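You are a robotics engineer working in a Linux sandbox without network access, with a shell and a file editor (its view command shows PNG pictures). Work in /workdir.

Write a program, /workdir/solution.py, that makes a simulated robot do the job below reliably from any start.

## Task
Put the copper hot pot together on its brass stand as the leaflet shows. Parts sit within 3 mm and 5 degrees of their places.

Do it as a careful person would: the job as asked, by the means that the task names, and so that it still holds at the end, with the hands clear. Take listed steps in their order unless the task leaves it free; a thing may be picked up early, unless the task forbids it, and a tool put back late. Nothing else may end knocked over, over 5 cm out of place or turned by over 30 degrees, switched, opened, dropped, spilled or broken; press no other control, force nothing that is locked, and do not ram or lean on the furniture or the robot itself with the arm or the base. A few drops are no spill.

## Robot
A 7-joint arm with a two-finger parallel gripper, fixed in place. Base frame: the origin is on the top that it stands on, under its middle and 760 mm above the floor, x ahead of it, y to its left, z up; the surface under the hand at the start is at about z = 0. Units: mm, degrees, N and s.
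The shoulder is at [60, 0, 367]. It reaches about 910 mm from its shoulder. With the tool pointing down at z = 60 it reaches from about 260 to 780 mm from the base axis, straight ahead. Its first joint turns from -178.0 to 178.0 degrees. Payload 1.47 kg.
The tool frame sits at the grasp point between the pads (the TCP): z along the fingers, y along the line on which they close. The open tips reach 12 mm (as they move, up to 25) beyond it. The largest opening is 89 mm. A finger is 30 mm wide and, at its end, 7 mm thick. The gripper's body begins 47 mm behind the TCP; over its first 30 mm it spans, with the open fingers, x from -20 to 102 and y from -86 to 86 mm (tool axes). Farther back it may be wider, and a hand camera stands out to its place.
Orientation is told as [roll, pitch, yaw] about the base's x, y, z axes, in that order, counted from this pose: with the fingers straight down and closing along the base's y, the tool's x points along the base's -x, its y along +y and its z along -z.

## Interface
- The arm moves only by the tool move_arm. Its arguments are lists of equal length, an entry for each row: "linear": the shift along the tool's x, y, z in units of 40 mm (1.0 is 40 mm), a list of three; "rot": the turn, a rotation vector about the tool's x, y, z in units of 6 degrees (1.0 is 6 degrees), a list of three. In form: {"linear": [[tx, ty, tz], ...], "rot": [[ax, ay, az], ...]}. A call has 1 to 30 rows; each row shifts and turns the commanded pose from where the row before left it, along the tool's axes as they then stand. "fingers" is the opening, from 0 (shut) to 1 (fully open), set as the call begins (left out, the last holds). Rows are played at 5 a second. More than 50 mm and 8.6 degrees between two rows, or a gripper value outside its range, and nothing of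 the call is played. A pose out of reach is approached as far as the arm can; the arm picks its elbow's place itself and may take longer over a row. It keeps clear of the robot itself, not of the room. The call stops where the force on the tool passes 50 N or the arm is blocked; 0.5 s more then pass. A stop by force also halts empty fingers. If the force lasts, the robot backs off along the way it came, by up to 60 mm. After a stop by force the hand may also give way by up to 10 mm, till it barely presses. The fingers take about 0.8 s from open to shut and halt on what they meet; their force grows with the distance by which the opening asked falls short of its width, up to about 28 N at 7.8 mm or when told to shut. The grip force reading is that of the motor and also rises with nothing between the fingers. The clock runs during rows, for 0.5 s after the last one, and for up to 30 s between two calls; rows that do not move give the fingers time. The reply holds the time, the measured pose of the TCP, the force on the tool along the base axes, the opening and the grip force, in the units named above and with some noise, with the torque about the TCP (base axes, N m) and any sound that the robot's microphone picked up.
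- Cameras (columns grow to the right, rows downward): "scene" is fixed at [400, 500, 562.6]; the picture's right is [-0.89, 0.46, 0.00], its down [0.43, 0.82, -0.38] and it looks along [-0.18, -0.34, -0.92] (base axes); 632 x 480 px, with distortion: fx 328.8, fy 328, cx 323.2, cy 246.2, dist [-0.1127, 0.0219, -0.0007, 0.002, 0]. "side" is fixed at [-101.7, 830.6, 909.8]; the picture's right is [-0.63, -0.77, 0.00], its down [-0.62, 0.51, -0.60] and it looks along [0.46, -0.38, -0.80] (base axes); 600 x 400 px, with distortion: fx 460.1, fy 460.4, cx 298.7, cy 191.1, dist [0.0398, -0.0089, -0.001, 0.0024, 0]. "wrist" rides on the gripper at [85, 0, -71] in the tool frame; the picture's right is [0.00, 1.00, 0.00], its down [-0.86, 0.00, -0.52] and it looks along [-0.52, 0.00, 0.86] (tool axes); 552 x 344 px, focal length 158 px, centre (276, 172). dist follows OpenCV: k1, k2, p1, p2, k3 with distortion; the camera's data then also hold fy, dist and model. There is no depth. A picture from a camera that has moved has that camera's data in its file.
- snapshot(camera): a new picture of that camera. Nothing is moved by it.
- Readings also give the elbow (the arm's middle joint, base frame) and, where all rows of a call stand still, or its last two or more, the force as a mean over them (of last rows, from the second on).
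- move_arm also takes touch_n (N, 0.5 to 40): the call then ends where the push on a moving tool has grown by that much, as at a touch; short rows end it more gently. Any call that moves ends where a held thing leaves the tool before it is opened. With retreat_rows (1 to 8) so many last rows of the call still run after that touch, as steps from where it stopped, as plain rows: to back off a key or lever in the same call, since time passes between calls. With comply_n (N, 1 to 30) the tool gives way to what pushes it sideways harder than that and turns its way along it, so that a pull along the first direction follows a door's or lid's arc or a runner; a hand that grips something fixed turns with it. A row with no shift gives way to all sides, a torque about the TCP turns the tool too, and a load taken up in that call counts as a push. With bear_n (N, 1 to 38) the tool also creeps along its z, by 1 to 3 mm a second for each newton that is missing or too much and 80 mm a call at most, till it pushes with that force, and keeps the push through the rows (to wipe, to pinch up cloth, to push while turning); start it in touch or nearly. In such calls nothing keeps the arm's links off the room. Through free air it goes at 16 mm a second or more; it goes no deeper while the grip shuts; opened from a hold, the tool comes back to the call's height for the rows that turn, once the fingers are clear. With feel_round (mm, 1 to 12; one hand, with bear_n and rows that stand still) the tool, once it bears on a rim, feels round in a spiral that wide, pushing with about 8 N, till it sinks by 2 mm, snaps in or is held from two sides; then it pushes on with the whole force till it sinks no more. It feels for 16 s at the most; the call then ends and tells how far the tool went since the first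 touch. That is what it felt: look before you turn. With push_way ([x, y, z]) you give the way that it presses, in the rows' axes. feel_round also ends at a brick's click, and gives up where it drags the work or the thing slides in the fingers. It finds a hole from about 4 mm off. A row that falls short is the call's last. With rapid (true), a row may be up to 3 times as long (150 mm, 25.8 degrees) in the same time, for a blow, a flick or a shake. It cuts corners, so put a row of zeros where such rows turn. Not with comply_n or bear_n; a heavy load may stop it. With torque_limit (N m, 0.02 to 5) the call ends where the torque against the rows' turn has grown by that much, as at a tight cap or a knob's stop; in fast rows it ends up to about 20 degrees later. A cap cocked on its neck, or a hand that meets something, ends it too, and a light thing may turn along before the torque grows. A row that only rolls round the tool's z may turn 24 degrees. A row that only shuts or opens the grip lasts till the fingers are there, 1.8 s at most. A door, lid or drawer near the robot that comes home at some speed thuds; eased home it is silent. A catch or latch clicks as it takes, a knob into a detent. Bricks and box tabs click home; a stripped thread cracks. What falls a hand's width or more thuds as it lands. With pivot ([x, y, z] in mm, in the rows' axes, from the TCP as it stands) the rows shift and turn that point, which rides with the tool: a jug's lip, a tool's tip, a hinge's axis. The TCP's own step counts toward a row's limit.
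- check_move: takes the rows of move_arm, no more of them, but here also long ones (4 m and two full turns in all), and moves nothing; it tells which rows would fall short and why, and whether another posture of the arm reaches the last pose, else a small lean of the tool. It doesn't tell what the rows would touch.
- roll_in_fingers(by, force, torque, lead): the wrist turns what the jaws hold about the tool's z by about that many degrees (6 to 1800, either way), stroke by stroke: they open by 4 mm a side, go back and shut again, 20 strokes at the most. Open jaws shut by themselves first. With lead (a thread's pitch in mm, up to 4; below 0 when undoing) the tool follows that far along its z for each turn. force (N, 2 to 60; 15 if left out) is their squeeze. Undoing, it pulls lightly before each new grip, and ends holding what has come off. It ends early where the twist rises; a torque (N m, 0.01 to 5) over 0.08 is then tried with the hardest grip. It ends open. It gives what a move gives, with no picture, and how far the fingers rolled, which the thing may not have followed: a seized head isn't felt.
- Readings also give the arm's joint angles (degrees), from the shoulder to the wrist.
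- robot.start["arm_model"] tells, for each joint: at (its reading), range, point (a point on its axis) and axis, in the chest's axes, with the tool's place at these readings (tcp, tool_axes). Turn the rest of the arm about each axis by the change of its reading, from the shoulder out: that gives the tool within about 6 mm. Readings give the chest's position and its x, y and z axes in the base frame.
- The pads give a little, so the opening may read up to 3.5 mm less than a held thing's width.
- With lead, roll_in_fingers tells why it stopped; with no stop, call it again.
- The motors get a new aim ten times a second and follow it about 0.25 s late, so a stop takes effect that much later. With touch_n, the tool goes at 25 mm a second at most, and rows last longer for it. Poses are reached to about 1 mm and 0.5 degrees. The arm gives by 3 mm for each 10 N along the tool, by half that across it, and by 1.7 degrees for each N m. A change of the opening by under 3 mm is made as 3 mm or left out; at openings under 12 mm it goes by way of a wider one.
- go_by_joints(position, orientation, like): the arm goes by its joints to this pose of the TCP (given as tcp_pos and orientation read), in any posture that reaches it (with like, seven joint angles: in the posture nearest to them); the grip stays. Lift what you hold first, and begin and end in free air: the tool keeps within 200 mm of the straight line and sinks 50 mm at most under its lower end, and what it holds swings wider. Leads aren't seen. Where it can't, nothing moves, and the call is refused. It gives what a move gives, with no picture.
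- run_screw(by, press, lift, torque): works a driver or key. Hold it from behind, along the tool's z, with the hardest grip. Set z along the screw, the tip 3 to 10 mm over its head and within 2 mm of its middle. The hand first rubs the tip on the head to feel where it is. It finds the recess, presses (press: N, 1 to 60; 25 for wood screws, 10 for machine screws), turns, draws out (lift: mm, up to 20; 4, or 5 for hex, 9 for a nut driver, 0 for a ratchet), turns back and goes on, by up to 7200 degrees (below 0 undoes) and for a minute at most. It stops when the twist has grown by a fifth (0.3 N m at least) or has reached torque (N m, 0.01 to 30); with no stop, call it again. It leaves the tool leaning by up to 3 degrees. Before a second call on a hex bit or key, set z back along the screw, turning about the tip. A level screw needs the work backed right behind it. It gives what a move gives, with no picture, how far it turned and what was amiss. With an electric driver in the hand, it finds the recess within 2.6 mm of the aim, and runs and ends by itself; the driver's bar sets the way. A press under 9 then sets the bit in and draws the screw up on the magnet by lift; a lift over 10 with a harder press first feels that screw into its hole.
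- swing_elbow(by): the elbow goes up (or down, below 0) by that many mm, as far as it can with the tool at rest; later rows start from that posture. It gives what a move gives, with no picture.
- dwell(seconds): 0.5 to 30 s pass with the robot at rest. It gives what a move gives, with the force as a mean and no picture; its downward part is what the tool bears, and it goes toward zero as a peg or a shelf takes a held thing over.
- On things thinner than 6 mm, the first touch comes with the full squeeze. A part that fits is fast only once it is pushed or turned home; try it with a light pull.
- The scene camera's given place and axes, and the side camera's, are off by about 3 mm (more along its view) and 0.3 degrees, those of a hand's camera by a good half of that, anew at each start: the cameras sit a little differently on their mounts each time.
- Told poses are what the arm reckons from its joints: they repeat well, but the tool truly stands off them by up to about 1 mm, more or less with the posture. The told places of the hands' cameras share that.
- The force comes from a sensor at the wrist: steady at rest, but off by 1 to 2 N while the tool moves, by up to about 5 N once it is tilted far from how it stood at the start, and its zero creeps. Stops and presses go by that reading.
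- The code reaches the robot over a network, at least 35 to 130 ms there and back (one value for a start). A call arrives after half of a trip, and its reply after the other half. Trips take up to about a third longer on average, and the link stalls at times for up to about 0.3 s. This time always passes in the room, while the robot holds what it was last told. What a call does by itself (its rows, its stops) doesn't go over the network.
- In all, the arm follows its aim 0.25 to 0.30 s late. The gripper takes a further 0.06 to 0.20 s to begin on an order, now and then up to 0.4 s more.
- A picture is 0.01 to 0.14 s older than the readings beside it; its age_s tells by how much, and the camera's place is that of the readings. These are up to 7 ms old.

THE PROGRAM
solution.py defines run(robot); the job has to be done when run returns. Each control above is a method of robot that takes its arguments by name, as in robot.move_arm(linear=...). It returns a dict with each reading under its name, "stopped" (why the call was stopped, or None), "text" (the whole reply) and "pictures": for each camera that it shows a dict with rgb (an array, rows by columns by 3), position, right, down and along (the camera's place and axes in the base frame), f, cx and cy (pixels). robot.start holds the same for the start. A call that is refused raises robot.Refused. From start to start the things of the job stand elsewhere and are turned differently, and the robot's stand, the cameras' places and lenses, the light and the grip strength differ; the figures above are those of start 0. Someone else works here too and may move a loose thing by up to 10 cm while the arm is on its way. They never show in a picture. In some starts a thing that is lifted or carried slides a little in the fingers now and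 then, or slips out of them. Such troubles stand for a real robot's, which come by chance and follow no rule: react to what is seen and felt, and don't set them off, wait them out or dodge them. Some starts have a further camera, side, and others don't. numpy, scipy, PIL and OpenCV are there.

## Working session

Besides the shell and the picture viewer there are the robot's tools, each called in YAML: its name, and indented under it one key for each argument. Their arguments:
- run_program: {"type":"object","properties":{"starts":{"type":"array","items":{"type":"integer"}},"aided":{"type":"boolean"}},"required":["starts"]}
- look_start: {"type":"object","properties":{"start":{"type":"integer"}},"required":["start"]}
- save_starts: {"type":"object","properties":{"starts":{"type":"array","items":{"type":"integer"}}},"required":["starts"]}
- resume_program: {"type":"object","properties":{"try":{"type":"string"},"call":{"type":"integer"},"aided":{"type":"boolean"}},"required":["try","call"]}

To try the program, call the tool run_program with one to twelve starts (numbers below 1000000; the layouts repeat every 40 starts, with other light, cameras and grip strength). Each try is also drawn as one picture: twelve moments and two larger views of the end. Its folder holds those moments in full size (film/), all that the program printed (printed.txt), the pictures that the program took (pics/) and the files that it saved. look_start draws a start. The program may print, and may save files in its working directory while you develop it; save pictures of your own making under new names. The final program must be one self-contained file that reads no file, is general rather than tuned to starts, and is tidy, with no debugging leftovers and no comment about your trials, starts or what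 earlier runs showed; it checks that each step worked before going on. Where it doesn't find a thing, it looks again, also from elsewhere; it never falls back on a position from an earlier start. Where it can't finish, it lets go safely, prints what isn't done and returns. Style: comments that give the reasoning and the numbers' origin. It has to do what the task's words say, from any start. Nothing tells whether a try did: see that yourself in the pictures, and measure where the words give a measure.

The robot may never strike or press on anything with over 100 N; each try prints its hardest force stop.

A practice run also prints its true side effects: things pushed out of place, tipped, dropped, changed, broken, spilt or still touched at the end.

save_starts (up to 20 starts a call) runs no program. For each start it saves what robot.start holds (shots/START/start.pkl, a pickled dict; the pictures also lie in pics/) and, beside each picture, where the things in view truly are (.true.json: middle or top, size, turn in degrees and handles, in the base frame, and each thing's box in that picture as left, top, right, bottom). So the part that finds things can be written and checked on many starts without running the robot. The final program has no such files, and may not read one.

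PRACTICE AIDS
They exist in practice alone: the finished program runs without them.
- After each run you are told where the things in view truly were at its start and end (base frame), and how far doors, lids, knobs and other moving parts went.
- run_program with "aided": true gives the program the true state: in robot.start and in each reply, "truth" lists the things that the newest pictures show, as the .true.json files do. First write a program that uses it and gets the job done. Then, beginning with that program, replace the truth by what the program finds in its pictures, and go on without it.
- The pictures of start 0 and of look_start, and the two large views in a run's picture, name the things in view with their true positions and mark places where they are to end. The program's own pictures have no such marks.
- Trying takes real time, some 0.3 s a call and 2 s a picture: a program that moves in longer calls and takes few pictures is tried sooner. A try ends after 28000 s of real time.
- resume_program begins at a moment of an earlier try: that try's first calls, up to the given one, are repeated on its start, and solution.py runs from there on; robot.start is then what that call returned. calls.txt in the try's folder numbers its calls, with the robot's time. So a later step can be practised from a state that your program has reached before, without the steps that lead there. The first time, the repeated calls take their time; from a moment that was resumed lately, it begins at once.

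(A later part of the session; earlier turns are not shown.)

```bash
cd /workdir && ls && ls src dev && md5sum solution.py /tmp/final_040.py && diff -r src /tmp/src_040; wc -l solution.py; cat dev/mk.sh; cat dev/res.py
```

```text
__pycache__
dev
pics
runs
shots
solution.py
src
start0
dev:
arm2.py
ba.py
ba2.py
cams.pkl
col.py
drop.py
e1.py
e2.py
e3.py
e4.py
e5.py
e6.py
e7.py
e8.py
ed.py
fv.py
hm.py
lib.py
lib0.py
liftoff.py
log.txt
m.py
mk.sh
models0.py
mont.py
play.py
qs.py
res.py
reseat.py
rl.sh
side.py
spy.py
src_bak_0645
sv.py
t1.py
t10.py
t11.py
t12.py
t13.py
t14.py
t15.py
t16.py
t17.py
t18.py
t19.py
t2.py
t3.py
t4.py
t5.py
t6.py
t7.py
t8.py
t9.py
top.py
tr.py
truth.py
x1.py

src:
a_geometry.py
b_shapes.py
c_things.py
d_vision.py
e_arm.py
f_scene.py
g_plan.py
h_job.py
bc4159f136c9be71be514d00b0d8bd43  solution.py
bc4159f136c9be71be514d00b0d8bd43  /tmp/final_040.py
diff -r src/g_plan.py /tmp/src_040/g_plan.py
4d3
< BACK = pose(-80 * Z)  # drawn back like this, a leaning hand is clear of the pot's belly and handles
18,22c17,18
< def awkwardness(arm, scene, name, tools, width, spare=SPARE, slanting=False):
<     """For each tool pose, how tight it is for the open hand and for the joints; infinite where it won't do.
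< 
<     The hand comes straight down; if slanting, along its fingers, and down only by the last 8 mm.
<     """
---
> def awkwardness(arm, scene, name, tools, width, spare=SPARE):
>     """For each tool pose, how tight it is for the open hand and for the joints; infinite where it won't do."""
29,30c25
<     steps = np.resize(range(10, 80, 10), (len(own), 1))  # samples of the way there
<     coming = points + (8 * Z - steps * tools[:, None, :3, 2] if slanting else steps * Z)
---
>     coming = points + np.outer(np.resize(range(10, 80, 10), len(own)), Z)  # samples of the way down
70,77d64
< def level_pinches(name, at):
<     """A part's pinches in which the fingers close about level, each with every lean of the hand."""
<     for (width, frame), lean in itertools.product(FALLS[name].pinches, np.arange(0, 360, 7.5)):
<         many = SHAPES[name].body.round and frame[2, 2] > 0.5  # across a round part there is always a level one
<         if abs((at @ frame)[2, 1]) <= (0.15 if many else 0.5):
<             yield width, frame, frame @ hand(0, lean)
< 
< 
98c85,88
<     for width, frame, held in level_pinches(name, at):
---
>     for (width, frame), lean in itertools.product(FALLS[name].pinches, np.arange(0, 360, 7.5)):
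>         held, upright = frame @ hand(0, lean), frame[2, 2] > 0.5
>         if abs((at @ held)[2, 1]) > (0.15 if shape.body.round and upright else 0.5):  # the fingers close about level
>             continue
105c95
<         for slant in {left, -left} if frame[2, 2] > 0.5 and taking.min() < np.inf else ():
---
>         for slant in {left, -left} if upright and taking.min() < np.inf else ():
119,122c109
<     """How to draw a part into the open where it can't be lifted, as from under the pot's belly.
< 
<     The hand comes along its fingers and pinches the part, or else sets them, shut, on top of it.
<     """
---
>     """How to draw a part into the open with the shut fingers set on top of it, where they can't get round it."""
130c117
<     top, floor = shape.top(at), max(moved(at, shape.skin)[:, 2].min(), 0)
---
>     top = shape.top(at)
132,142c119,122
<     holds = {0: [pinch(pose(touch) @ hand(angle, lean), 0, touch[2] - 1.6)
<                  for angle in ANY for lean in range(-30, 61, 15)]}
<     for width, _, held in level_pinches(name, at):
<         if tilt(at @ held) > 110 and name not in DIVIDERS:  # a flat sheet slides well under the fingers
<             holds.setdefault(width, []).append(pinch(at @ held, width, floor))
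< 
<     def costs(tools, width):
<         spare = SPARE if width else 0
<         return (awkwardness(arm, scene, name, tools, width, spare, slanting=True)
<                 + awkwardness(arm, scene, name, tools @ BACK, width, spare))
< 
---
>     tools = [pose(touch) @ hand(angle, lean) for angle in range(0, 360, ROUND) for lean in (0, 15, 30, 45, -15, -30)]
>     tools = np.array([pinch(tool, 0, touch[2] - 1.6) for tool in tools])
>     taking = awkwardness(arm, scene, name, tools, 0, 0) + 20 * abs(tools[:, 2, 0])
>     tools, taking = tools[taking.argsort()[:20]], np.sort(taking)[:20]
144,153c124,129
<     for width, tools in holds.items():
<         tools = np.array(tools)
<         taking = costs(tools, width) + 20 * abs(tools[:, 2, 0]) + (0 if width else 60)  # a round part may roll away
<         handy = [i for i in taking.argsort()[:10] if taking[i] < np.inf]
<         for i in np.flatnonzero(np.isfinite(merits.max(1))) if handy else ():
<             shift = shifts[i, merits[i].argmax() + 3]
<             on_the_way = [costs(pose(share * shift) @ tools[handy], width) for share in (0.33, 0.67, 1)]
<             cost = taking[handy] + np.mean(on_the_way, 0) - merits[i].max()
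<             if cost.min() < best.cost:
<                 best = Move(cost.min(), width, inverse(at) @ tools[handy[cost.argmin()]], pose(shift) @ at)
---
>     for i in np.flatnonzero(np.isfinite(merits.max(1))):
>         shift = shifts[i, merits[i].argmax() + 3]
>         on_the_way = [awkwardness(arm, scene, name, pose(share * shift) @ tools, 0, 0) for share in (0.33, 0.67, 1)]
>         cost = taking + np.mean(on_the_way, 0) - merits[i].max()
>         if cost.min() < best.cost:
>             best = Move(cost.min(), 0, inverse(at) @ tools[cost.argmin()], pose(shift) @ at)
diff -r src/h_job.py /tmp/src_040/h_job.py
241c241
<         """Draws a part into the open. Whatever happens, the hand leaves along its fingers, as it came."""
---
>         """Sets the shut fingers on a part and slides it; 6 N let the pads grip it better than the table does."""
244,260c244,250
<         arm, tool, shift = self.arm, self.scene.at[name] @ move.hold, move.goal @ inverse(self.scene.at[name])
<         opening = move.width and move.width + SPARE
<         arm.fingers(opening)
<         self.travel(raised(tool, 8) @ BACK)
<         self.creep(raised(tool, 8) @ BACK)
<         try:
<             self.creep(raised(tool, 8))
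<             if move.width:
<                 self.creep(tool)
<                 arm.fingers(0)
<                 self.go(raised(tool, 2), shift @ raised(tool, 2), step=5, touch_n=8)
<             else:  # under 6 N the pads grip it better than the table does
<                 self.go(raised(tool, -8), step=1, touch_n=3)
<                 arm.press(between(arm.tool, shift @ arm.tool, 3, 5), 6)
<         finally:
<             arm.fingers(opening)
<             self.go(raised(arm.tool, 8), raised(arm.tool, 8) @ BACK, step=8, touch_n=12)
---
>         arm, tool = self.arm, self.scene.at[name] @ move.hold
>         arm.fingers(0)
>         self.travel(raised(tool, 40))
>         self.creep(raised(tool, 8))
>         self.go(raised(tool, -8), step=1, touch_n=3)
>         arm.press(between(arm.tool, move.goal @ inverse(self.scene.at[name]) @ arm.tool, 3, 5), 6)
>         self.go(raised(arm.tool, 30), step=8)
1645 solution.py
#!/bin/bash
# mk.sh [only] [drop] [rows] [seed] [tries]
cd /workdir; cat src/*.py dev/spy.py > solution.py
if [ -n "$1" ]; then cat dev/drop.py >> solution.py
echo "_ONLY=[n for n in STEPS if any(k in n for k in '$1'.split(','))]; _DROP=[n for n in STEPS if any(k in n for k in '$2'.split(','))]; _ROWS=($3); _SEED=${4:-0}; TRIES=${5:-6}" >> solution.py; fi
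python -m py_compile solution.py
import sys,pickle,base64
d=pickle.load(open(sys.argv[1],'rb'))   # a saved moment at which the part is held
import numpy as np
T=np.eye(4); T[:3,:3]=d['R']; T[:3,3]=d['tcp']
st=dict(at={k:v.tolist() for k,v in d['at'].items()},mount=d['mount'].tolist(),on=d['state'][0],done=d['state'][1],sq=float(d['state'][2]),ground=d['state'][3].tolist(),held=d['held'],grasp=(np.linalg.inv(T)@d['at'][d['held']]).tolist())
print(f'''
_ST={st!r}
def _sv(s):
    c=s.scene; c.at={{k:np.array(v) for k,v in _ST['at'].items()}}; c.mount=np.array(_ST['mount']); c.on=_ST['on']; s.done=list(_ST['done']); s.square=_ST['sq']; c.ground=np.float32(_ST['ground'])
Job.survey=_sv
_fp=Job.fit_part
Job.fit_part=lambda s,n: None if n in _ST['done'] else _fp(s,n)
_br=Job.bring
def _br2(s,n):
    if _ST['held']:
        s.held,_ST['held'],s.grasp=_ST['held'],None,np.array(_ST['grasp']); s.scene.at[n]=s.arm.tool@s.grasp
        log('resumed',s.arm.reading.get('stopped'),s.arm.gap); raise Setback('the held thing left the tool')
    return _br(s,n)
Job.bring=_br2
''')
```

```bash
cd /workdir && cat src/g_plan.py src/h_job.py
```

```text
# ---------------------------------------------------------------- planning

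SPARE = 16  # by so much the fingers open beyond a part's width
BACK = pose(-80 * Z)  # drawn back like this, a leaning hand is clear of the pot's belly and handles

# How a part is moved: the grip's width, the tool's pose on the part, and the part's pose at the end.
Move = collections.namedtuple("Move", "cost width hold goal")


def hold(grip, lean):
    """The tool's pose on a part: the pads' lowest corner at the grip's height, and their ends across its axis."""
    sine, cosine = np.sin(np.radians(abs(lean))), np.cos(np.radians(lean))
    side = 1 if lean >= 0 else -1
    beside = min(16 * cosine - 8 * sine, grip.rise * cosine / (sine + 1e-9))
    return pose((-side * beside, 0, grip.low)) @ hand(0, lean) @ pose((16 * side, 0, -tip(grip.width)))


def awkwardness(arm, scene, name, tools, width, spare=SPARE, slanting=False):
    """For each tool pose, how tight it is for the open hand and for the joints; infinite where it won't do.

    The hand comes straight down; if slanting, along its fingers, and down only by the last 8 mm.
    """
    angles, reached = arm.postures(tools)
    own = (tip(width) - tip(width + spare)) * Z + hand_points(width + spare)
    points, under = np.array([moved(tool, own) for tool in tools]), arm.underside(angles)
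    # The tips' place is known to a millimetre; farther up, the hand's model is rough and needs more room.
    need = np.minimum(1.5 + 0.15 * (tip(width) - own[:, 2]), 7)
    need = np.r_[need, need, [10] * under.shape[1]]
    steps = np.resize(range(10, 80, 10), (len(own), 1))  # samples of the way there
    coming = points + (8 * Z - steps * tools[:, None, :3, 2] if slanting else steps * Z)
    points = np.concatenate([points, coming, under], 1)
    rooms = [(shape.distance(at, points) / need).min(1) for shape, at in scene.others(name)]
    rooms = np.array(rooms + [(points[..., 2] / need).min(1)])
    # Three times the needed room costs nothing; a twisted wrist or a nearly straight elbow costs more and more.
    cost = 3 * (np.maximum(3 - rooms, 0) ** 2).sum(0) + (angles[:, 6] / 80) ** 4 + (angles[:, 4] / 30) ** 2
    return np.where(reached & (rooms.min(0) >= 1), cost + np.maximum(55 - angles[:, 3], 0) / 3, np.inf)


def best_move(arm, scene, name, goals, period):
    """The handiest way to take a part and set it at one of the goals, turned by any multiple of the period."""
    spins = np.arange(0, 360, 180 if name in DIVIDERS else ROUND)
    change = spins[None] - spins[:, None]
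    best = Move(np.inf, None, None, None)
    for lean in 0, 15, -15, 30, -30, 45, -45, 60, -60, 75, -75:
        for rank, grip in enumerate(STEPS[name].grips):
            least = 0.4 * abs(lean) + 5 * (lean < 0) + 10 * rank  # leaning back puts the camera low
            if least >= best.cost:
                continue
            holds = [turn(spin * Z) @ hold(grip, lean) for spin in spins]
            taking = least + awkwardness(arm, scene, name, scene.at[name] @ holds, grip.width)
            if name in DIVIDERS:
                taking[1] += 20  # held this way round, the chimney hides it from the camera
            for goal in goals if taking.min() < best.cost else ():
                cost = taking[:, None] + awkwardness(arm, scene, name, goal @ holds, grip.width)
                cost[change % period != 0] = np.inf
                i, j = np.unravel_index(cost.argmin(), cost.shape)
                if cost[i, j] < best.cost:
                    best = Move(cost[i, j], grip.width, holds[i], goal @ turn(change[i, j] * Z))
    return best


def pinch(frame, width, floor):
    """The tool's pose with these axes and the pads on their origin, as near the pads' middle as the floor allows."""
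    corner = np.array([-16 * np.sign(round(frame[2, 0], 2)), 0, tip(width)])  # the lowest one
    inward = np.array([0, 0, tip(width) - 8]) - corner
    room = frame[2, 3] - (width / 2 + 15) * abs(frame[2, 1]) - floor - 1.6
    return frame @ pose(-corner - inward * np.clip(room / (frame[2, :3] @ inward), -0.1, 1))


def level_pinches(name, at):
    """A part's pinches in which the fingers close about level, each with every lean of the hand."""
    for (width, frame), lean in itertools.product(FALLS[name].pinches, np.arange(0, 360, 7.5)):
        many = SHAPES[name].body.round and frame[2, 2] > 0.5  # across a round part there is always a level one
        if abs((at @ frame)[2, 1]) <= (0.15 if many else 0.5):
            yield width, frame, frame @ hand(0, lean)


def righting_move(arm, scene, name):
    """How to stand up a part that has fallen over: the hand leans one way to take it, the other to set it down.

    That makes a quarter turn, so a part that is upside down takes two such moves. Where the hand
    has no room to lean, the part is first moved as it lies to where there is.
    """
    shape, at, spots = SHAPES[name], scene.at[name], free_spots(arm, scene, name, 6)
    left = max(tilt(at) - 90, 55) if tilt(at) > 110 else 0  # the tilt after this move; from 55 the cap tips upright
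    floor = max(moved(at, shape.skin)[:, 2].min(), 0)

    def everywhere(stance):  # at each free spot and each heading
        return np.concatenate(spots[:, None] @ [turn(angle * Z) for angle in ANY] @ shape.grounded(stance))

    def costs(tools, width):  # steep leans are the least sure
        if tilt(tools[0]) < 110 or moved(tools[0], hand_points(width))[:, 2].min() < 0:
            return np.full(len(tools), np.inf)
        return awkwardness(arm, scene, name, tools, width) + 30 * tools[:, 2, 0] ** 4

    lying = np.r_[[at], everywhere(at)]
    best, onward, holds = Move(np.inf, None, None, None), np.inf, []
    for width, frame, held in level_pinches(name, at):
        if not left and tilt(held) > 110 and held[2, 3] < (at @ held)[2, 3] - floor:
            held = pinch(held, width, 0)  # the table is nearest when it is set down
        else:
            held = inverse(at) @ pinch(at @ held, width, floor)
        taking = costs(lying @ held, width)
        holds.append((width, held, taking))
        for slant in {left, -left} if frame[2, 2] > 0.5 and taking.min() < np.inf else ():
            goals = everywhere(turn(slant * Y) @ inverse(frame))
            setting = costs(goals @ held, width)
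            onward = np.minimum(onward, taking + setting.min())
            if taking[0] + setting.min() < best.cost:
                best = Move(taking[0] + setting.min(), width, held, goals[setting.argmin()])
    for width, held, taking in holds:  # moving it as it lies is charged with standing it up from there
        totals = 10 + 0.05 * norm((lying - at)[:, :3, 3]) + taking[0] + taking + onward
        if totals.min() < best.cost:
            best = Move(totals.min(), width, held, lying[totals.argmin()])
    return best


def dragging_move(arm, scene, name):
    """How to draw a part into the open where it can't be lifted, as from under the pot's belly.

    The hand comes along its fingers and pinches the part, or else sets them, shut, on top of it.
    """
    shape, at, middle = SHAPES[name], scene.at[name], scene.middle(name)
    shifts = toward(np.arange(0, 360, 10))[:, None] * np.arange(0, 91, 6)[:, None]
    points = moved(at, shape.skin[shape.sample]) + 2 * Z + shifts[:, :, None]
    rooms = np.min([other.distance(there, points, 50).min(2) for other, there in scene.others(name)], 0)
    free = np.minimum.accumulate(rooms, 1) > min(rooms[0, 0], 0) - 1
    free &= scene.outside(middle + shifts.reshape(-1, 3)).reshape(free.shape) < 20
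    merits = np.where(free, rooms + 0.02 * norm(shifts), -np.inf)[:, 3:]
    top, floor = shape.top(at), max(moved(at, shape.skin)[:, 2].min(), 0)
    touch = top[(norm((top - middle)[:, :2]) - 0.3 * top[:, 2]).argmin()]
    holds = {0: [pinch(pose(touch) @ hand(angle, lean), 0, touch[2] - 1.6)
                 for angle in ANY for lean in range(-30, 61, 15)]}
    for width, _, held in level_pinches(name, at):
        if tilt(at @ held) > 110 and name not in DIVIDERS:  # a flat sheet slides well under the fingers
            holds.setdefault(width, []).append(pinch(at @ held, width, floor))

    def costs(tools, width):
        spare = SPARE if width else 0
        return (awkwardness(arm, scene, name, tools, width, spare, slanting=True)
                + awkwardness(arm, scene, name, tools @ BACK, width, spare))

    best = Move(np.inf, None, None, None)
    for width, tools in holds.items():
        tools = np.array(tools)
        taking = costs(tools, width) + 20 * abs(tools[:, 2, 0]) + (0 if width else 60)  # a round part may roll away
        handy = [i for i in taking.argsort()[:10] if taking[i] < np.inf]
        for i in np.flatnonzero(np.isfinite(merits.max(1))) if handy else ():
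            shift = shifts[i, merits[i].argmax() + 3]
            on_the_way = [costs(pose(share * shift) @ tools[handy], width) for share in (0.33, 0.67, 1)]
            cost = taking[handy] + np.mean(on_the_way, 0) - merits[i].max()
            if cost.min() < best.cost:
                best = Move(cost.min(), width, inverse(at) @ tools[handy[cost.argmin()]], pose(shift) @ at)
    return best


def free_spots(arm, scene, name, count):
    """Roomy places on the table in easy reach; first those on the way from a part to the stand."""
    radius, spots = SHAPES[name].radius, square(arm.foot, 700, 15)
    spots = spots[abs(norm(spots - arm.foot) - 480) < 180]  # where the hand gets down upright
    spots = spots[scene.outside(spots) < -radius]
    skins = np.concatenate([moved(at, shape.skin[::10]) for shape, at in scene.others(name)])
    room = KDTree(skins[:, :2]).query(spots[:, :2])[0] - radius
    cost = norm(spots - scene.middle(name)) + norm(spots - scene.middle("stand")) + 15 * np.maximum(50 - room, 0)
    chosen = []
    for _ in range(count):
        chosen.append(spots[cost.argmin()])
        cost[norm(spots - chosen[-1]) < 80] = np.inf
    return np.array([pose(spot) for spot in chosen])


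def route(arm, scene, goal, held=None):
    """Poses that lead the hand, and what it holds, past or over everything to the goal or to above it.

    A part is carried close over the table, and round things rather than over them, so that it
    does no harm if it falls.
    """
    ends = []
    for end in arm.tool, goal:  # as lean and roll against the arm, so the wrist never turns through its stop
        own = turn(-arm.azimuth(end[:3, 3]) * Z) @ end
        lean = unit(np.cross(own[:3, 2], Z)) * (180 - tilt(own))
        ends.append([*end[:3, 3], *lean, heading((turn(-lean) @ own)[:, 0])])
    chord = (goal - arm.tool)[:3, 3] * (1, 1, 0)
    shares = np.linspace(0, 1, int(max(norm(chord) / 8, abs(np.diff(ends, axis=0)[0, 3:]).max() / 5)) + 2)
    stations = np.linspace(*ends, len(shares))
    body = hand_points(round(arm.gap))
    if held:
        body = np.r_[body, moved(inverse(arm.tool) @ scene.at[held], SHAPES[held].skin[::2])]
    skyline, choices = scene.skyline(held), []
    for bow in (0, 0.15, -0.15, 0.3, -0.3, 0.45, -0.45) if norm(chord) > 100 else (0,):
        places = stations[:, :3] + bow * np.outer(np.sin(np.pi * shares), np.cross(Z, chord))
        way = np.array([pose(place) @ turn(arm.azimuth(place) * Z) @ turn(station[3:6]) @ hand(station[6])
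                        for place, station in zip(places, stations)])
        angles, reached = arm.postures(way)
        points = np.concatenate([[moved(p, body) for p in way], arm.underside(angles)], 1)
        tops = skyline(points)  # the clearance below allows for a part that slides down, and for cut corners
        heights = lowest = places[:, 2] + (tops + np.where(tops > 0, 28, 20) - points[..., 2]).max(1)
        if not held:  # an empty hand keeps above the parts, wherever someone may have put them
            heights = np.maximum(heights, max(min(places[[0, -1], 2]), min(norm(chord), 170)))
        heights = np.minimum(np.maximum.accumulate(heights), np.maximum.accumulate(heights[::-1])[::-1])  # no dips
        way[:, 2, 3] = heights
        cost = (1 + 2.5 * bow ** 2) * heights.mean() + 1000 * (~reached).mean()
        cost += 5 * max(scene.outside(places).max(), 0) if held else 0
        choices.append((cost, [*way, raised(goal, max(lowest[-1] - goal[2, 3], 0))]))
    return min(choices, key=lambda choice: choice[0])[1]


# ----------------------------------------------------------------- the job

TRIES = 20  # for each part; standing up one that has fallen over takes up to four
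HIGH = 380  # well above the leaflet, which is the tallest thing at 265 mm
FALLEN = 40  # the tilt beyond which a part is stood up on the table before it is fitted


class Job:
    def __init__(self, robot):
        self.arm = Arm(robot)
        self.scene = Scene(self.arm)
        self.held = None  # the part in the fingers
        self.grasp = None  # its pose in the tool's axes
        self.square = None  # the heading of the table's edge
        self.done = []

    # Getting about

    def go(self, *way, **options):
        """As Arm.go; the held part's pose follows."""
        try:
            return self.arm.go(*way, **options)
        finally:
            if self.held:
                self.scene.at[self.held] = self.arm.tool @ self.grasp

    def travel(self, goal):
        way = route(self.arm, self.scene, goal, self.held)
        for leg in np.array_split(way, 1 + int(3 * norm((goal - self.arm.tool)[:3, 2]))):  # by 20 degrees of lean
            self.go(*leg, step=22 if self.held else 35)
            self.arm.raise_elbow()

    def rise(self):
        """Goes up above everything, and by the joints to over the stand, which undoes a cramped posture."""
        with contextlib.suppress(Setback):  # from a cramped posture the tool may get only near the aim
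            self.go(raised(self.arm.tool, max(HIGH - self.arm.tool[2, 3], 0)))
        self.arm.swing_to(self.over(self.scene.middle("stand"), HIGH))

    def creep(self, goal):
        """Goes slowly where nothing should be in the way."""
        if self.go(goal, step=5, touch_n=8):  # above the 5 N by which the force may read wrong
            self.go(raised(self.arm.tool, 10))
            raise Setback("something was in the hand's way")

    def views_from(self, tool, rolls=(-85, 85)):
        """Pictures with the camera on opposite sides of the tool, so that its errors cancel."""
        roll, views = self.arm.postures([tool])[0][0, 6], []
        limit = 155 - max(rolls)  # keeps the last joint off its stops
        for angle in sorted(np.clip(wrapped(roll, 180), -limit, limit) - roll + np.array(rolls), key=abs, reverse=True):
            self.travel(tool @ turn(angle * Z))
            views.append(self.scene.look())
        return views

    def over(self, place, height):
        """A tool pose for looking down on a place, within the arm's easy reach."""
        azimuth, radius = self.arm.azimuth(place), np.clip(norm((place - self.arm.foot)[:2]), 280, 690)
        return pose(self.arm.foot + radius * toward(azimuth) + height * Z) @ hand(azimuth)
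< truncated lines 265-412 >
..., (12, 12, 1, 0, 0, 8))
                    and scene.refit(name, views, (2, 0.3, 0.3, 0, 0, 0.3), (4, 2, 6, 5, 10, 3), axes=planned[:3, :3],
                                    margin=0.07, elsewhere=cocked))
        else:
            seen = scene.refit(name, views, (12, 12, 1, 0, 0, 8), (12, 12, 6, 12, 12, 12))
        if not seen:
            raise Setback(f"the {name} isn't where it was")
        if apart(scene.at[name], planned) > SPARE / 2 or norm(turn_between(scene.at[name], planned)) > 8:
            return False
        self.travel(raised(scene.at[name] @ move.hold, 50))
        for height in 8, 0:  # the last short move corrects the longer one's error
            self.creep(raised(scene.at[name] @ move.hold, height))
        if lying and name in DIVIDERS:  # it is only 3 mm thick, so the table is felt; the tips sink 2 mm as they shut
            self.go(raised(arm.tool, -8), step=0.6, touch_n=3)
            self.go(raised(arm.tool, 2))
        if not lying and scene.missing(name, scene.look()):
            raise Setback(f"the {name} isn't between the fingers")
        arm.fingers(0)
        if abs(arm.gap - move.width) > min(3.5, move.width / 2):  # the pads give by up to 3.5 mm
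            raise Setback(f"the fingers shut to {arm.gap:.1f} mm on the {name}")
        self.held = name
        scene.on.pop(name, None)
        self.grasp = inverse(arm.tool) @ scene.at[name]
        self.see_offset(scene.look())
        return True

    def see_offset(self, view):
        """The pads centre a part, but under load they stand about a millimetre to one side."""
        name, shape, tool = self.held, SHAPES[self.held], self.arm.tool
        self.grasp[1, 3] -= moved(self.grasp, shape.middle)[1]
        at = fit(shape, tool @ self.grasp, [view], self.scene.others(name), (0, 1, 0, 0, 0, 0), tool[:3, :3])
        if apart(at, tool @ self.grasp) < 1.5:  # any farther, and it is some other edge that was matched
            self.grasp = inverse(tool) @ at
        self.scene.at[name] = tool @ self.grasp

    def drag(self, name, move):
        """Draws a part into the open. Whatever happens, the hand leaves along its fingers, as it came."""
        if move.hold is None:
            raise Setback(f"the hand can't get at the {name}")
        arm, tool, shift = self.arm, self.scene.at[name] @ move.hold, move.goal @ inverse(self.scene.at[name])
        opening = move.width and move.width + SPARE
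        arm.fingers(opening)
        self.travel(raised(tool, 8) @ BACK)
        self.creep(raised(tool, 8) @ BACK)
        try:
            self.creep(raised(tool, 8))
            if move.width:
                self.creep(tool)
                arm.fingers(0)
                self.go(raised(tool, 2), shift @ raised(tool, 2), step=5, touch_n=8)
            else:  # under 6 N the pads grip it better than the table does
                self.go(raised(tool, -8), step=1, touch_n=3)
                arm.press(between(arm.tool, shift @ arm.tool, 3, 5), 6)
        finally:
            arm.fingers(opening)
            self.go(raised(arm.tool, 8), raised(arm.tool, 8) @ BACK, step=8, touch_n=12)
        self.scene.at[name] = move.goal

    def see_grasp(self, view, goal):
        """Sees whether the held part has slid or swung between the pads, and can still be brought to the goal."""
        arm, scene, name, tool = self.arm, self.scene, self.held, self.arm.tool
        before, spin, pads = scene.at[name], not SHAPES[name].round, moved(tool, (tip(arm.gap) - 8) * Z)
        # The grip was measured from two sides, so this one picture must be clearly better to overrule it.
        seen = scene.refit(name, [view], np.zeros(6), (5, 0.3, 10, 0, 0, 8 * spin),
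                           (15, 0.3, 30, 0, 15, 25 * spin), axes=tool[:3, :3], margin=0.06,
                           elsewhere=[turn(angle * tool[:3, 1], pads) @ before for angle in (-40, -22, 22, 40)])
        if not seen and name != "cap":  # the cap shows only faintly against the lid's copper
            raise Setback(f"the {name} isn't seen between the fingers")
        self.grasp = inverse(tool) @ scene.at[name]
        if apart(scene.at[name], before) > 1:
            print(f"The {name} has slid by {apart(scene.at[name], before):.0f} mm in the fingers.")
        if tilt(inverse(before) @ scene.at[name]) > 8:
            if awkwardness(arm, scene, name, [goal @ inverse(self.grasp)], round(arm.gap))[0] == np.inf:
                raise Setback(f"the {name} has swung too far in the fingers")
            self.travel(raised(goal, STEPS[name].depth + 12) @ inverse(self.grasp))

    def feel_grasp(self, slot):
        """Feels how a divider sits in the fingers, as the camera sees it only edge on.

        Its lower edge is set on the pot's rim, 48 mm over the pot's floor, at two places, which
        tells its height and its slant. Then its inner edge is brought against the chimney.
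        """
        self.go(raised(self.arm.tool, 25))
        near, far = (self.lower(slot @ pose(out * X), 60, lift=12) for out in (28, 48))
        slant = np.clip(heading((20, near - far)), -20, 20) * (abs(near - far) > 0.7)
        self.grasp = self.grasp @ pose((48 - near) * Z) @ turn(slant * Y)
        for out in 48, 14:
            self.go(slot @ pose((out, 0, 54)) @ inverse(self.grasp), step=5)
        if self.go(slot @ pose((-16, 0, 54)) @ inverse(self.grasp), step=0.6, touch_n=3):
            felt = (inverse(slot) @ self.scene.at[self.held])[0, 3]
            self.grasp = self.grasp @ pose((-1.7 - felt) * X)  # there the chimney is 1.7 mm inside the seated edge

    def lower(self, goal, depth, lift=0):
        """Lifts the held part, brings it over the goal and lowers it till it rests; slowly from the given depth.

        Tells how far above the goal it rests.
        """
        tool = goal @ inverse(self.grasp)
        height = self.arm.tool[2, 3] + lift - tool[2, 3]
        above = raised(tool, min(height, depth + 4))
        touch = 9 if self.held == "pot" else 4  # the pot's own 5 N come off the hand first
        if lift:
            self.go(raised(self.arm.tool, lift), step=5)
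        if not self.go(raised(tool, height), above, step=4, touch_n=touch):
            if not self.go(above, raised(tool, -12), step=1.5, touch_n=touch):
                raise Setback(f"the {self.held} meets nothing to rest on")
        return self.scene.at[self.held][2, 3] - goal[2, 3]

    def ease_in(self, goal, depth, lift=0):
        """As lower; then a light push that gives way sideways lets a round part slide down its seat's chamfer."""
        height = self.lower(goal, depth, lift)
        if self.held not in DIVIDERS and 1 < height < 7:
            self.arm.press([], 5, comply_n=1)
            self.scene.at[self.held] = self.arm.tool @ self.grasp
        return self.scene.at[self.held][2, 3] - goal[2, 3]

    def nudges(self, height):
        """What to try, in the held part's axes, when it rests too high. The fits leave about 1 mm of play."""
        if self.held not in DIVIDERS:
            return [pose(radius * toward(angle)) for radius, pitch in ((1.2, 60), (2.4, 40))
                    for angle in range(0, 360, pitch)]
        if height < 38:  # between the chimney's ribs, and on those of the wall
            return [turn(angle * Z, -24 * X) for angle in (1, -1, 2, -2)]
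        return [pose(y * Y) for y in (0.9, -0.9, 1.8, -1.8)] if height < 46 else []  # higher up is the pot's rim

    def feel_in(self, goal, depth, enough):
        """Lowers the held part into its place, trying round about where it catches. Tells whether it is in."""
        height = self.ease_in(goal, depth)
        nudges = self.nudges(height)
        while height > enough and nudges:
            trial = goal @ nudges.pop(0)
            lift = max(height + 3, 11) - (self.scene.at[self.held] - goal)[2, 3]
            lower = self.ease_in(trial, depth, lift)
            if lower < max(height - 1.5, enough):
                goal, height, nudges = trial, lower, self.nudges(lower)
        return height <= enough

    def release(self):
        self.arm.fingers(self.arm.gap + SPARE)
        self.held = None
        self.go(raised(self.arm.tool, 50), step=12)

    def set_down(self, goal):
        name = self.held
        self.travel(goal @ inverse(self.grasp))
        self.lower(goal, 3)
        self.release()
        self.scene.at[name] = goal

    def insert(self, goal):
        """Carries the held part over its place, looks at both once more, and lowers it in."""
        scene, name, depth = self.scene, self.held, STEPS[self.held].depth
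        for _ in range(2):
            self.travel(raised(goal, depth + 12) @ inverse(self.grasp))
            view = scene.look()
            if name in DIVIDERS:  # seen edge on, it shows nothing more
                self.see_offset(view)
            else:
                self.see_grasp(view, goal)
            scene.refresh(view, name)
            goal, before = self.seat_like(name, goal), goal
            if apart(goal, before) > 8:
                continue
            if name in DIVIDERS:  # 25 mm above the floor both ends are between their ribs, which lead it home
                done = self.feel_in(goal, depth, 25)
                if not done:
                    self.feel_grasp(goal)
                    done = self.feel_in(goal, depth, 25)
            else:
                done = self.feel_in(goal, depth, 3)
            if done:
                self.release()
                scene.at[name] = goal
                return
        raise Setback(f"the {name} doesn't go down into its place")

    def review(self, tool):
        """Takes two pictures of the work, and corrects by them where it stands."""
        views = self.views_from(tool)
        self.scene.refit("pot" if "pot" in self.done else "stand", views, (2, 2, 0.5, 0, 0, 2))
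        return views

    def feel_for(self, name, slot):
        """Tells whether the fingers find a divider in this slot, and if so notes it there."""
        arm, scene, there = self.arm, self.scene, False
        before, scene.at[name] = scene.at[name], slot
        move = best_move(arm, scene, name, [slot], 360)
        with contextlib.suppress(Setback):  # what is in the fingers' way doesn't stand in the slot
            if move.hold is not None:
                arm.fingers(move.width + SPARE)
                self.travel(raised(slot @ move.hold, 50))
                self.creep(slot @ move.hold)
                arm.fingers(0)
                there = arm.holding
                self.release()
        scene.at[name] = slot if there else before
        return there

    def check(self, name):
        """Tells from two pictures whether a part sits in its place."""
        scene, at = self.scene, self.scene.at[name]
        top = moved(at, SHAPES[name].height * Z)
        roll = heading(at[:, 0]) if name in DIVIDERS else self.arm.azimuth(top)  # a divider is seen from its faces
        views = self.review(pose(top + 55 * Z) @ hand(roll))
        if name in DIVIDERS:  # between its ribs it can only stand too high; it mirrors the pot, so it shows faintly
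            seat = self.seat_like(name, at)
            choices = [raised(seat, height) for height in range(0, 45, 6)]
            scene.at[name] = max(choices, key=lambda choice: quality(DIVIDER, choice, views, scene.others(name)))
            seen = scene.refit(name, views, (0.5, 0.5, 0, 0, 0, 1)) or self.feel_for(name, seat)
        else:
            seen = scene.refit(name, views, (2, 2, 1, 0, 0, 3), (4, 4, 8, 8, 8, 8), margin=0.06)
        if not seen:
            raise Setback(f"the {name} isn't seen in its place")
        return self.seated(name)

    def let_go(self):
        """Frees the hand after a setback; what it still holds is stood on the table."""
        arm, scene = self.arm, self.scene
        for _ in range(3):
            if self.held and arm.holding:
                goals = free_spots(arm, scene, self.held, 1) @ [turn(angle * Z) for angle in ANY]
                costs = awkwardness(arm, scene, self.held, goals @ inverse(self.grasp), round(arm.gap))
                with contextlib.suppress(Setback):
                    return self.set_down(goals[costs.argmin()])
        with contextlib.suppress(Setback):
            self.release()

    def bring(self, name):
        """Moves a part to its place; or first stands it up, or nearer by where no one grip suits both ends."""
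        arm, scene, seats = self.arm, self.scene, self.seats(name)
        spot, lying, direct = free_spots(arm, scene, name, 1)[0], tilt(scene.at[name]) > FALLEN, False
        if lying:
            move = righting_move(arm, scene, name)
        else:
            move = best_move(arm, scene, name, seats, STEPS[name].period)
            direct = move.cost < 40 or (name in DIVIDERS and move.hold is not None)
            if not direct:  # a divider is set down turned as in its slot, so that the slot's grip suits it there
                nearer = (best_move(arm, scene, name, [unspun(spot, seat) for seat in seats], 360) if name in DIVIDERS
                          else best_move(arm, scene, name, [spot], ROUND))
                direct = move.cost < nearer.cost + 25
                move = move if direct else nearer
        if move.hold is None:
            self.drag(name, dragging_move(arm, scene, name))
            self.find(name)
        elif self.take(name, move):
            self.insert(move.goal) if direct else self.set_down(move.goal)
            if lying:
                self.find(name)

    def fit_part(self, name):
        """Brings a part to its place till it is seen to sit there."""
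        trouble = None
        for _ in range(TRIES):
            try:
                if trouble:
                    if "fell short" in trouble:
                        self.rise()
                    self.find(name)
                    self.review(self.over(self.scene.middle("stand"), 110))  # the work may have been knocked
                    trouble = None
                if not self.seated(name):
                    self.bring(name)
                if self.seated(name) and self.check(name):
                    self.scene.on[name] = STEPS[name].base
                    self.done.append(name)
                    return
            except Setback as setback:
                trouble = str(setback)
                print(f"Setback with the {name}: {trouble}.")
                self.let_go()
        raise Stuck(f"the {name} isn't in its place after {TRIES} tries")


def run(robot):
    job = Job(robot)
    try:
        job.survey()
        for name in STEPS:
            job.fit_part(name)
        print("The hot pot is put together." if job.seated("pot") else "All parts are on, but the pot has shifted.")
    except (Stuck, Setback, robot.Refused) as trouble:
        print(f"Stopped: {trouble}. Not done: {', '.join(name for name in STEPS if name not in job.done)}.")
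    with contextlib.suppress(robot.Refused):
        job.let_go()
```

```bash
cd /workdir && cat dev/spy.py dev/drop.py dev/liftoff.py; cat /tmp/d341.py; ls runs | tail -30
```

```text
# ---- development wrapper: logs and saves, changes nothing
import pickle,sys,time,traceback
np.set_printoptions(precision=1,suppress=True,linewidth=200)
_L=open('log.txt','w'); _S=dict(n=0,T=None)
def log(*a): print(f"[{_S['n']-1:03d} t{_S['arm'].reading['time']:.0f} c{_S.get('c',0)}]",*a,file=_L,flush=True)
def _wrap(cls,name,after):
    f=getattr(cls,name) if isinstance(cls,type) else cls[name]
    def g(*a,**k):
        pre=dict(_S['scene'].at) if 'scene' in _S else None
        r=f(*a,**k); after(r,pre,*a,**k); return r
    setattr(cls,name,g) if isinstance(cls,type) else cls.__setitem__(name,g)
def _d(a,b): return f"{(b-a)[:3,3]} {turn_between(a,b)}"
def _p(a): return 'None' if a is None else f"{a[:3,3]} yaw {heading(a[:,0]):.1f} tilt {tilt(a):.1f}"
_wrap(Scene,'__init__',lambda r,pre,s,arm:_S.update(scene=s,arm=arm))
_wrap(Job,'__init__',lambda r,pre,s,robot:_S.update(job=s))
_wrap(globals(),'quality',lambda r,pre,*a:_S.setdefault('q',[]).append(round(float(r),2)))
_wrap(globals(),'fit',lambda r,pre,*a,**k:_S.setdefault('f',[]).append((a[1],r)))
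_wrap(Scene,'refit',lambda r,pre,s,n,*a,**k:log('refit',n,r,_S['q'][1-len(a)-len(k.get('elsewhere',())):],_d(pre[n],s.at[n]) if r else _d(*_S['f'][-1])))
_wrap(Scene,'best_fit',lambda r,pre,s,n,*a,**k:log('search',n,round(r[0],2),_p(r[1])))
_wrap(Scene,'calibrate',lambda r,pre,s,*a:log('mount',s.mount[:3,3],turn_between(pose(),s.mount)*10,'stand',_p(s.at['stand'])))
_wrap(globals(),'best_move',lambda r,pre,arm,s,n,*a:log('move',n,round(r.cost,1),r.width,r.hold is not None and (f"lean {np.degrees(np.arcsin(r.hold[2,0])):.0f}",arm.postures([s.at[n]@r.hold,r.goal@r.hold])[0][:,6].round().tolist(),_p(r.goal))))
_wrap(Job,'lower',lambda r,pre,s,*a,**k:log('lower',s.held,round(r,1),s.arm.reading['force'],s.arm.reading['stopped'] is not None,'gap',s.arm.gap,'off',(inverse(s.arm.tool)@(s.scene.at[s.held]-a[0]))[:2,3]))
_wrap(Job,'take',lambda r,pre,s,n,m:log('take',n,r,'q',_S['q'][-1],'gap',s.arm.gap,s.arm.reading['force']))
_wrap(Job,'feel_grasp',lambda r,pre,s,*a:log('felt',s.grasp[:3,3],tilt(s.grasp)))
def _base(r,pre,s,v):
    b=STEPS[s.held].base; at=s.scene.at[b]; o=s.scene.others(b); p=fit(SHAPES[b],at,[v],o,(2,2,0,0,0,0)); log('  base',b,round(v.outline(SHAPES[b],at,o)[2],2),round(quality(SHAPES[b],p,[v],o),2),(inverse(s.arm.tool)@(p-at))[:3,3])
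_NM={'cup':'fuel cup','ring':'flame ring','pot':'chimney pot','lid':'ring lid','flue':'flue','cap':'damper','first divider':'steel divider','second divider':'steel divider'}
def _true(s,n):
    ts=[t for t in _S['T'] or [] if _NM[n] in t['name']]
    if not ts: return ''
    t=min(ts,key=lambda t:norm(t['centre']-s.scene.middle(n))); return f"true-bel {(t['centre']-s.scene.middle(n))@s.arm.tool[:3,:3]} tilt {t['tilt']} yaw {t['yaw']:.0f}"
_wrap(Scene,'refresh',lambda r,pre,s,*a:_S['job'].held and log('HOVER',_S['job'].held,_true(_S['job'],_S['job'].held)))
_wrap(Job,'take',lambda r,pre,s,n,m:r and log('  grasp',s.grasp[:3,3],_true(s,n)))
_wrap(Job,'check',lambda r,pre,s,n:log('CHECK',n,r,_d(s.seat_like(n,s.scene.at[n]),s.scene.at[n]),_true(s,n),round(heading(s.scene.at[n][:,0]),1)))
class _R:
    def __init__(s,r): s.r=r; s.start=r.start; s.Refused=r.Refused
    def __getattr__(s,n):
        def g(**k):
            r=getattr(s.r,n)(**k); _S['c']=_S.get('c',0)+1
            if r.get('stopped') and 'as was asked' not in r['stopped']: log('STOP',r['stopped'],r['tcp_pos'],r['force'])
            if n=='snapshot':
                a=_S['arm']; d=dict(r['pictures'][k['camera']]); j=_S['job']; _S['T']=r.get('truth')
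                d.update(tcp=a.tool[:3,3],R=a.tool[:3,:3],truth=r.get('truth'),gap=a.gap,joints=a.reading['joint angles'],mount=_S['scene'].mount,at=dict(_S['scene'].at),held=j.held,call=_S['c'],state=(dict(j.scene.on),list(j.done),j.square,getattr(j.scene,'ground',None)))
                who=[f.name for f in traceback.extract_stack() if f.name not in('g','h','look','views_from','<listcomp>')][-1]
                pickle.dump(d,open(f"v_{_S['n']:03d}_{who}.pkl",'wb')); _S['n']+=1
            return r
        return g
_run=run; _print=print
def print(*a,**k):
    _print(*a,**k)
    if not k: log('SAY',*a)
def run(robot):
    t=time.process_time(); _run(_R(robot)); log('cpu',time.process_time()-t)
_wrap(globals(),'righting_move',lambda r,pre,arm,s,n,*a:log('right',n,round(r.cost,1),r.hold is not None and (180-tilt(s.at[n]@r.hold).round(),180-tilt(r.goal@r.hold).round(),arm.postures([s.at[n]@r.hold,r.goal@r.hold])[0][:,4:].round().tolist(),_p(r.goal))))
_find=Job.find
def _find2(s,n):
    t=time.process_time()
    try: _find(s,n)
    finally: log('FIND',n,_p(s.scene.at[n]),_true(s,n),'cpu',round(time.process_time()-t))
Job.find=_find2
_wrap(globals(),'dragging_move',lambda r,pre,arm,s,n:log('drag',n,round(r.cost,1),r.hold is not None and (180-tilt(s.at[n]@r.hold).round(),(r.goal-s.at[n])[:3,3])))

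# ---- development harness: lets parts go in mid-carry, to practise the recovery
_g0=_R.__getattr__
def _g1(s,n):
    g=_g0(s,n)
    def h(**k):
        j=_S.get('job'); rng=_S.setdefault('rng',np.random.default_rng([_SEED,int(s.start['pictures']['wrist']['rgb'].sum())]))
        if _ROWS!=(0,0) and n=='move_arm' and j.held in _DROP and 'fingers' not in k and len(k['linear'])>6:
            _DROP.remove(j.held); N=len(k['linear']); r=int(rng.integers(_ROWS[0],min(_ROWS[1],N-3)+1)) if _ROWS[0]>=0 else N+int(rng.integers(*_ROWS))
            g(linear=k['linear'][:r],rot=k['rot'][:r])
            g(linear=k['linear'][r:r+3],rot=k['rot'][r:r+3],fingers=(_S['arm'].gap+5)/89)
            o=dict(g(linear=[[0,0,0]],rot=[[0,0,0]])); o['stopped']='stopped in row 1: the held thing left the tool; x'; log('INJECT',j.held,r,N,o['tcp_pos']); return o
        return g(**k)
    return h
_R.__getattr__=_g1
_fp=Job.fit_part
def _fp2(s,n):
    if n not in _ONLY: return
    try: _fp(s,n)
    except Stuck as e:
        print('FAILED',e)
        _ONLY[:]=[k for k in _ONLY if STEPS[k].base!=n]
Job.fit_part=_fp2
_ins=Job.insert
def _ins2(s,goal):
    n=s.held
    if _ROWS!=(0,0) or n not in _DROP: return _ins(s,goal)
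    _DROP.remove(n); sh=SHAPES[n]
    G=np.array([p@sh.grounded(hand(a,{'flue':48}.get(n,64))@s.grasp) for p in free_spots(s.arm,s.scene,n,6) for a in ANY])
    G=np.array([raised(g,8) for g in G]); c=awkwardness(s.arm,s.scene,n,G@inverse(s.grasp),round(s.arm.gap)); log('INJECT topple',n,c.min())
    t=G[c.argmin()]@inverse(s.grasp); s.travel(t); s.creep(t); s.release(); raise Setback('toppled')
Job.insert=_ins2

# ---- development harness: lets each divider go as it is lifted (first: still in the slot; second: just above it)
_g0=_R.__getattr__
_DROP={'first divider':0,'second divider':0}
def _g1(s,n):
    g=_g0(s,n)
    def h(**k):
        j=_S.get('job')
        if n=='move_arm' and j.held in _DROP and 'fingers' not in k and len(k['linear'])>6:
            r=_DROP.pop(j.held); rng=_S.setdefault('rng',np.random.default_rng(int(s.start['pictures']['wrist']['rgb'].sum())))
            r*=int(rng.integers(1,3)); m=int(rng.integers(4,7))
            if r: g(linear=k['linear'][:r],rot=k['rot'][:r])
            g(linear=k['linear'][r:m],rot=k['rot'][r:m],fingers=(_S['arm'].gap+5)/89)
            o=dict(g(linear=[[0,0,0]],rot=[[0,0,0]])); o['stopped']='stopped in row 1: the held thing left the tool; x'; log('INJECT',j.held,r,m,o['tcp_pos']); return o
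        return g(**k)
    return h
_R.__getattr__=_g1
_fp=Job.fit_part
Job.fit_part=lambda s,n:_fp(s,n) if n in('pot',*DIVIDERS) else None
exec(open('/workdir/dev/lib.py').read())
from multiprocessing import Pool
def P(x,y,z,a): return pose((x,y,z))@turn(a*Z)
def sc(c=(530,41)):
    s=Scene(ARM); x,y=c
    s.at.update(stand=P(x,y,0,0),pot=P(x+1,y+1,50,130),lid=P(x+1,y+2,104.5,129),flue=P(x+1,y+1,150,0),rack=P(540,239,0,131),leaflet=P(374,-269,0,131))
    s.ground=cv2.convexHull(np.float32([(200,184),(356,380),(590,270),(810,-48),(640,-230),(500,-330),(200,-330)]))
    return s
s=sc(); n='cap'; s.at[n]=pickle.load(open('/tmp/cap341.pkl','rb'))[0]
def tell(s,n):
    t=time.process_time()
    m=dragging_move(ARM,s,n)
    return 'NONE' if m.hold is None else f"w{m.width:.0f}/{time.process_time()-t:.0f}s/{180-tilt(s.at[n]@m.hold):.0f}/r{norm((moved(m.goal,SHAPES[n].middle)-s.middle('stand'))[:2]):.0f}"
print('341:',tell(s,n))
def one(a):
    n,rest,ang=a; s=sc(); sh=SHAPES[n]
    if n in DIVIDERS: s.at.pop('lid'); s.at.pop('flue')
    st=sh.grounded(turn(np.random.default_rng(ang).uniform(0,360)*Z)@turn(rest*X))
    for r in range(70,140):
        at=pose((530,41,0)+r*toward(ang))@st
        if SHAPES['stand'].distance(s.at['stand'],moved(at,sh.skin)).min()>0: break
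    s.at[n]=at; return f"{r}:{tell(s,n)}"
with Pool(6) as p:
    for n,rest in ('cap',124),('cap',0),('flue',93.5),('second divider',90):
        print(n,rest,*p.map(one,[(n,rest,a) for a in range(0,360,30)]))
038_start30
038_start38
038_start7
039_start18
039_start2
039_start33
040_start328
040_start329
040_start330
040_start331
040_start332
040_start333
040_start334
040_start335
040_start336
040_start337
040_start338
040_start339
041_start340
041_start341
041_start342
041_start343
041_start344
041_start345
041_start346
041_start347
041_start348
041_start349
041_start350
041_start351
```

```bash
cd /workdir && cat runs/041_start341/printed.txt | head -50; grep -n "left the tool" runs/041_start341/calls.txt | cut -c1-200; wc -l runs/041_start341/calls.txt; ls runs/041_start341; ls -d runs/*start21 runs/*start221 runs/*start101 runs/*start341; sed -n 1,5p runs/041_start341/calls.txt | cut -c1-200
```

```text
The ring has slid by 2 mm in the fingers.
The pot has slid by 2 mm in the fingers.
Setback with the lid: the held thing left the tool.
The flue has slid by 4 mm in the fingers.
Setback with the cap: the held thing left the tool.
Setback with the cap: the held thing left the tool.
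Setback with the cap: the held thing left the tool.
Setback with the cap: the hand can't get at the cap.
Setback with the cap: the hand can't get at the cap.
Setback with the cap: the hand can't get at the cap.
Setback with the cap: the hand can't get at the cap.
Setback with the cap: the hand can't get at the cap.
Setback with the cap: the hand can't get at the cap.
Setback with the cap: the hand can't get at the cap.
Setback with the cap: the hand can't get at the cap.
Setback with the cap: the hand can't get at the cap.
Setback with the cap: the hand can't get at the cap.
Setback with the cap: the hand can't get at the cap.
Setback with the cap: the hand can't get at the cap.
Setback with the cap: the hand can't get at the cap.
Setback with the cap: the hand can't get at the cap.
Setback with the cap: the hand can't get at the cap.
Setback with the cap: the hand can't get at the cap.
Setback with the cap: the hand can't get at the cap.
Stopped: the cap isn't in its place after 20 tries. Not done: cap.
1112 runs/041_start341/calls.txt
calls.txt
film
film.png
pics
printed.txt
solution.py
runs/020_start21
runs/021_start21
runs/029_start101
runs/032_start221
runs/041_start341
1 2.0 s move_arm
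2 5.4 s go_by_joints
3 6.5 s move_arm
4 6.6 s snapshot
5 8.4 s go_by_joints
```

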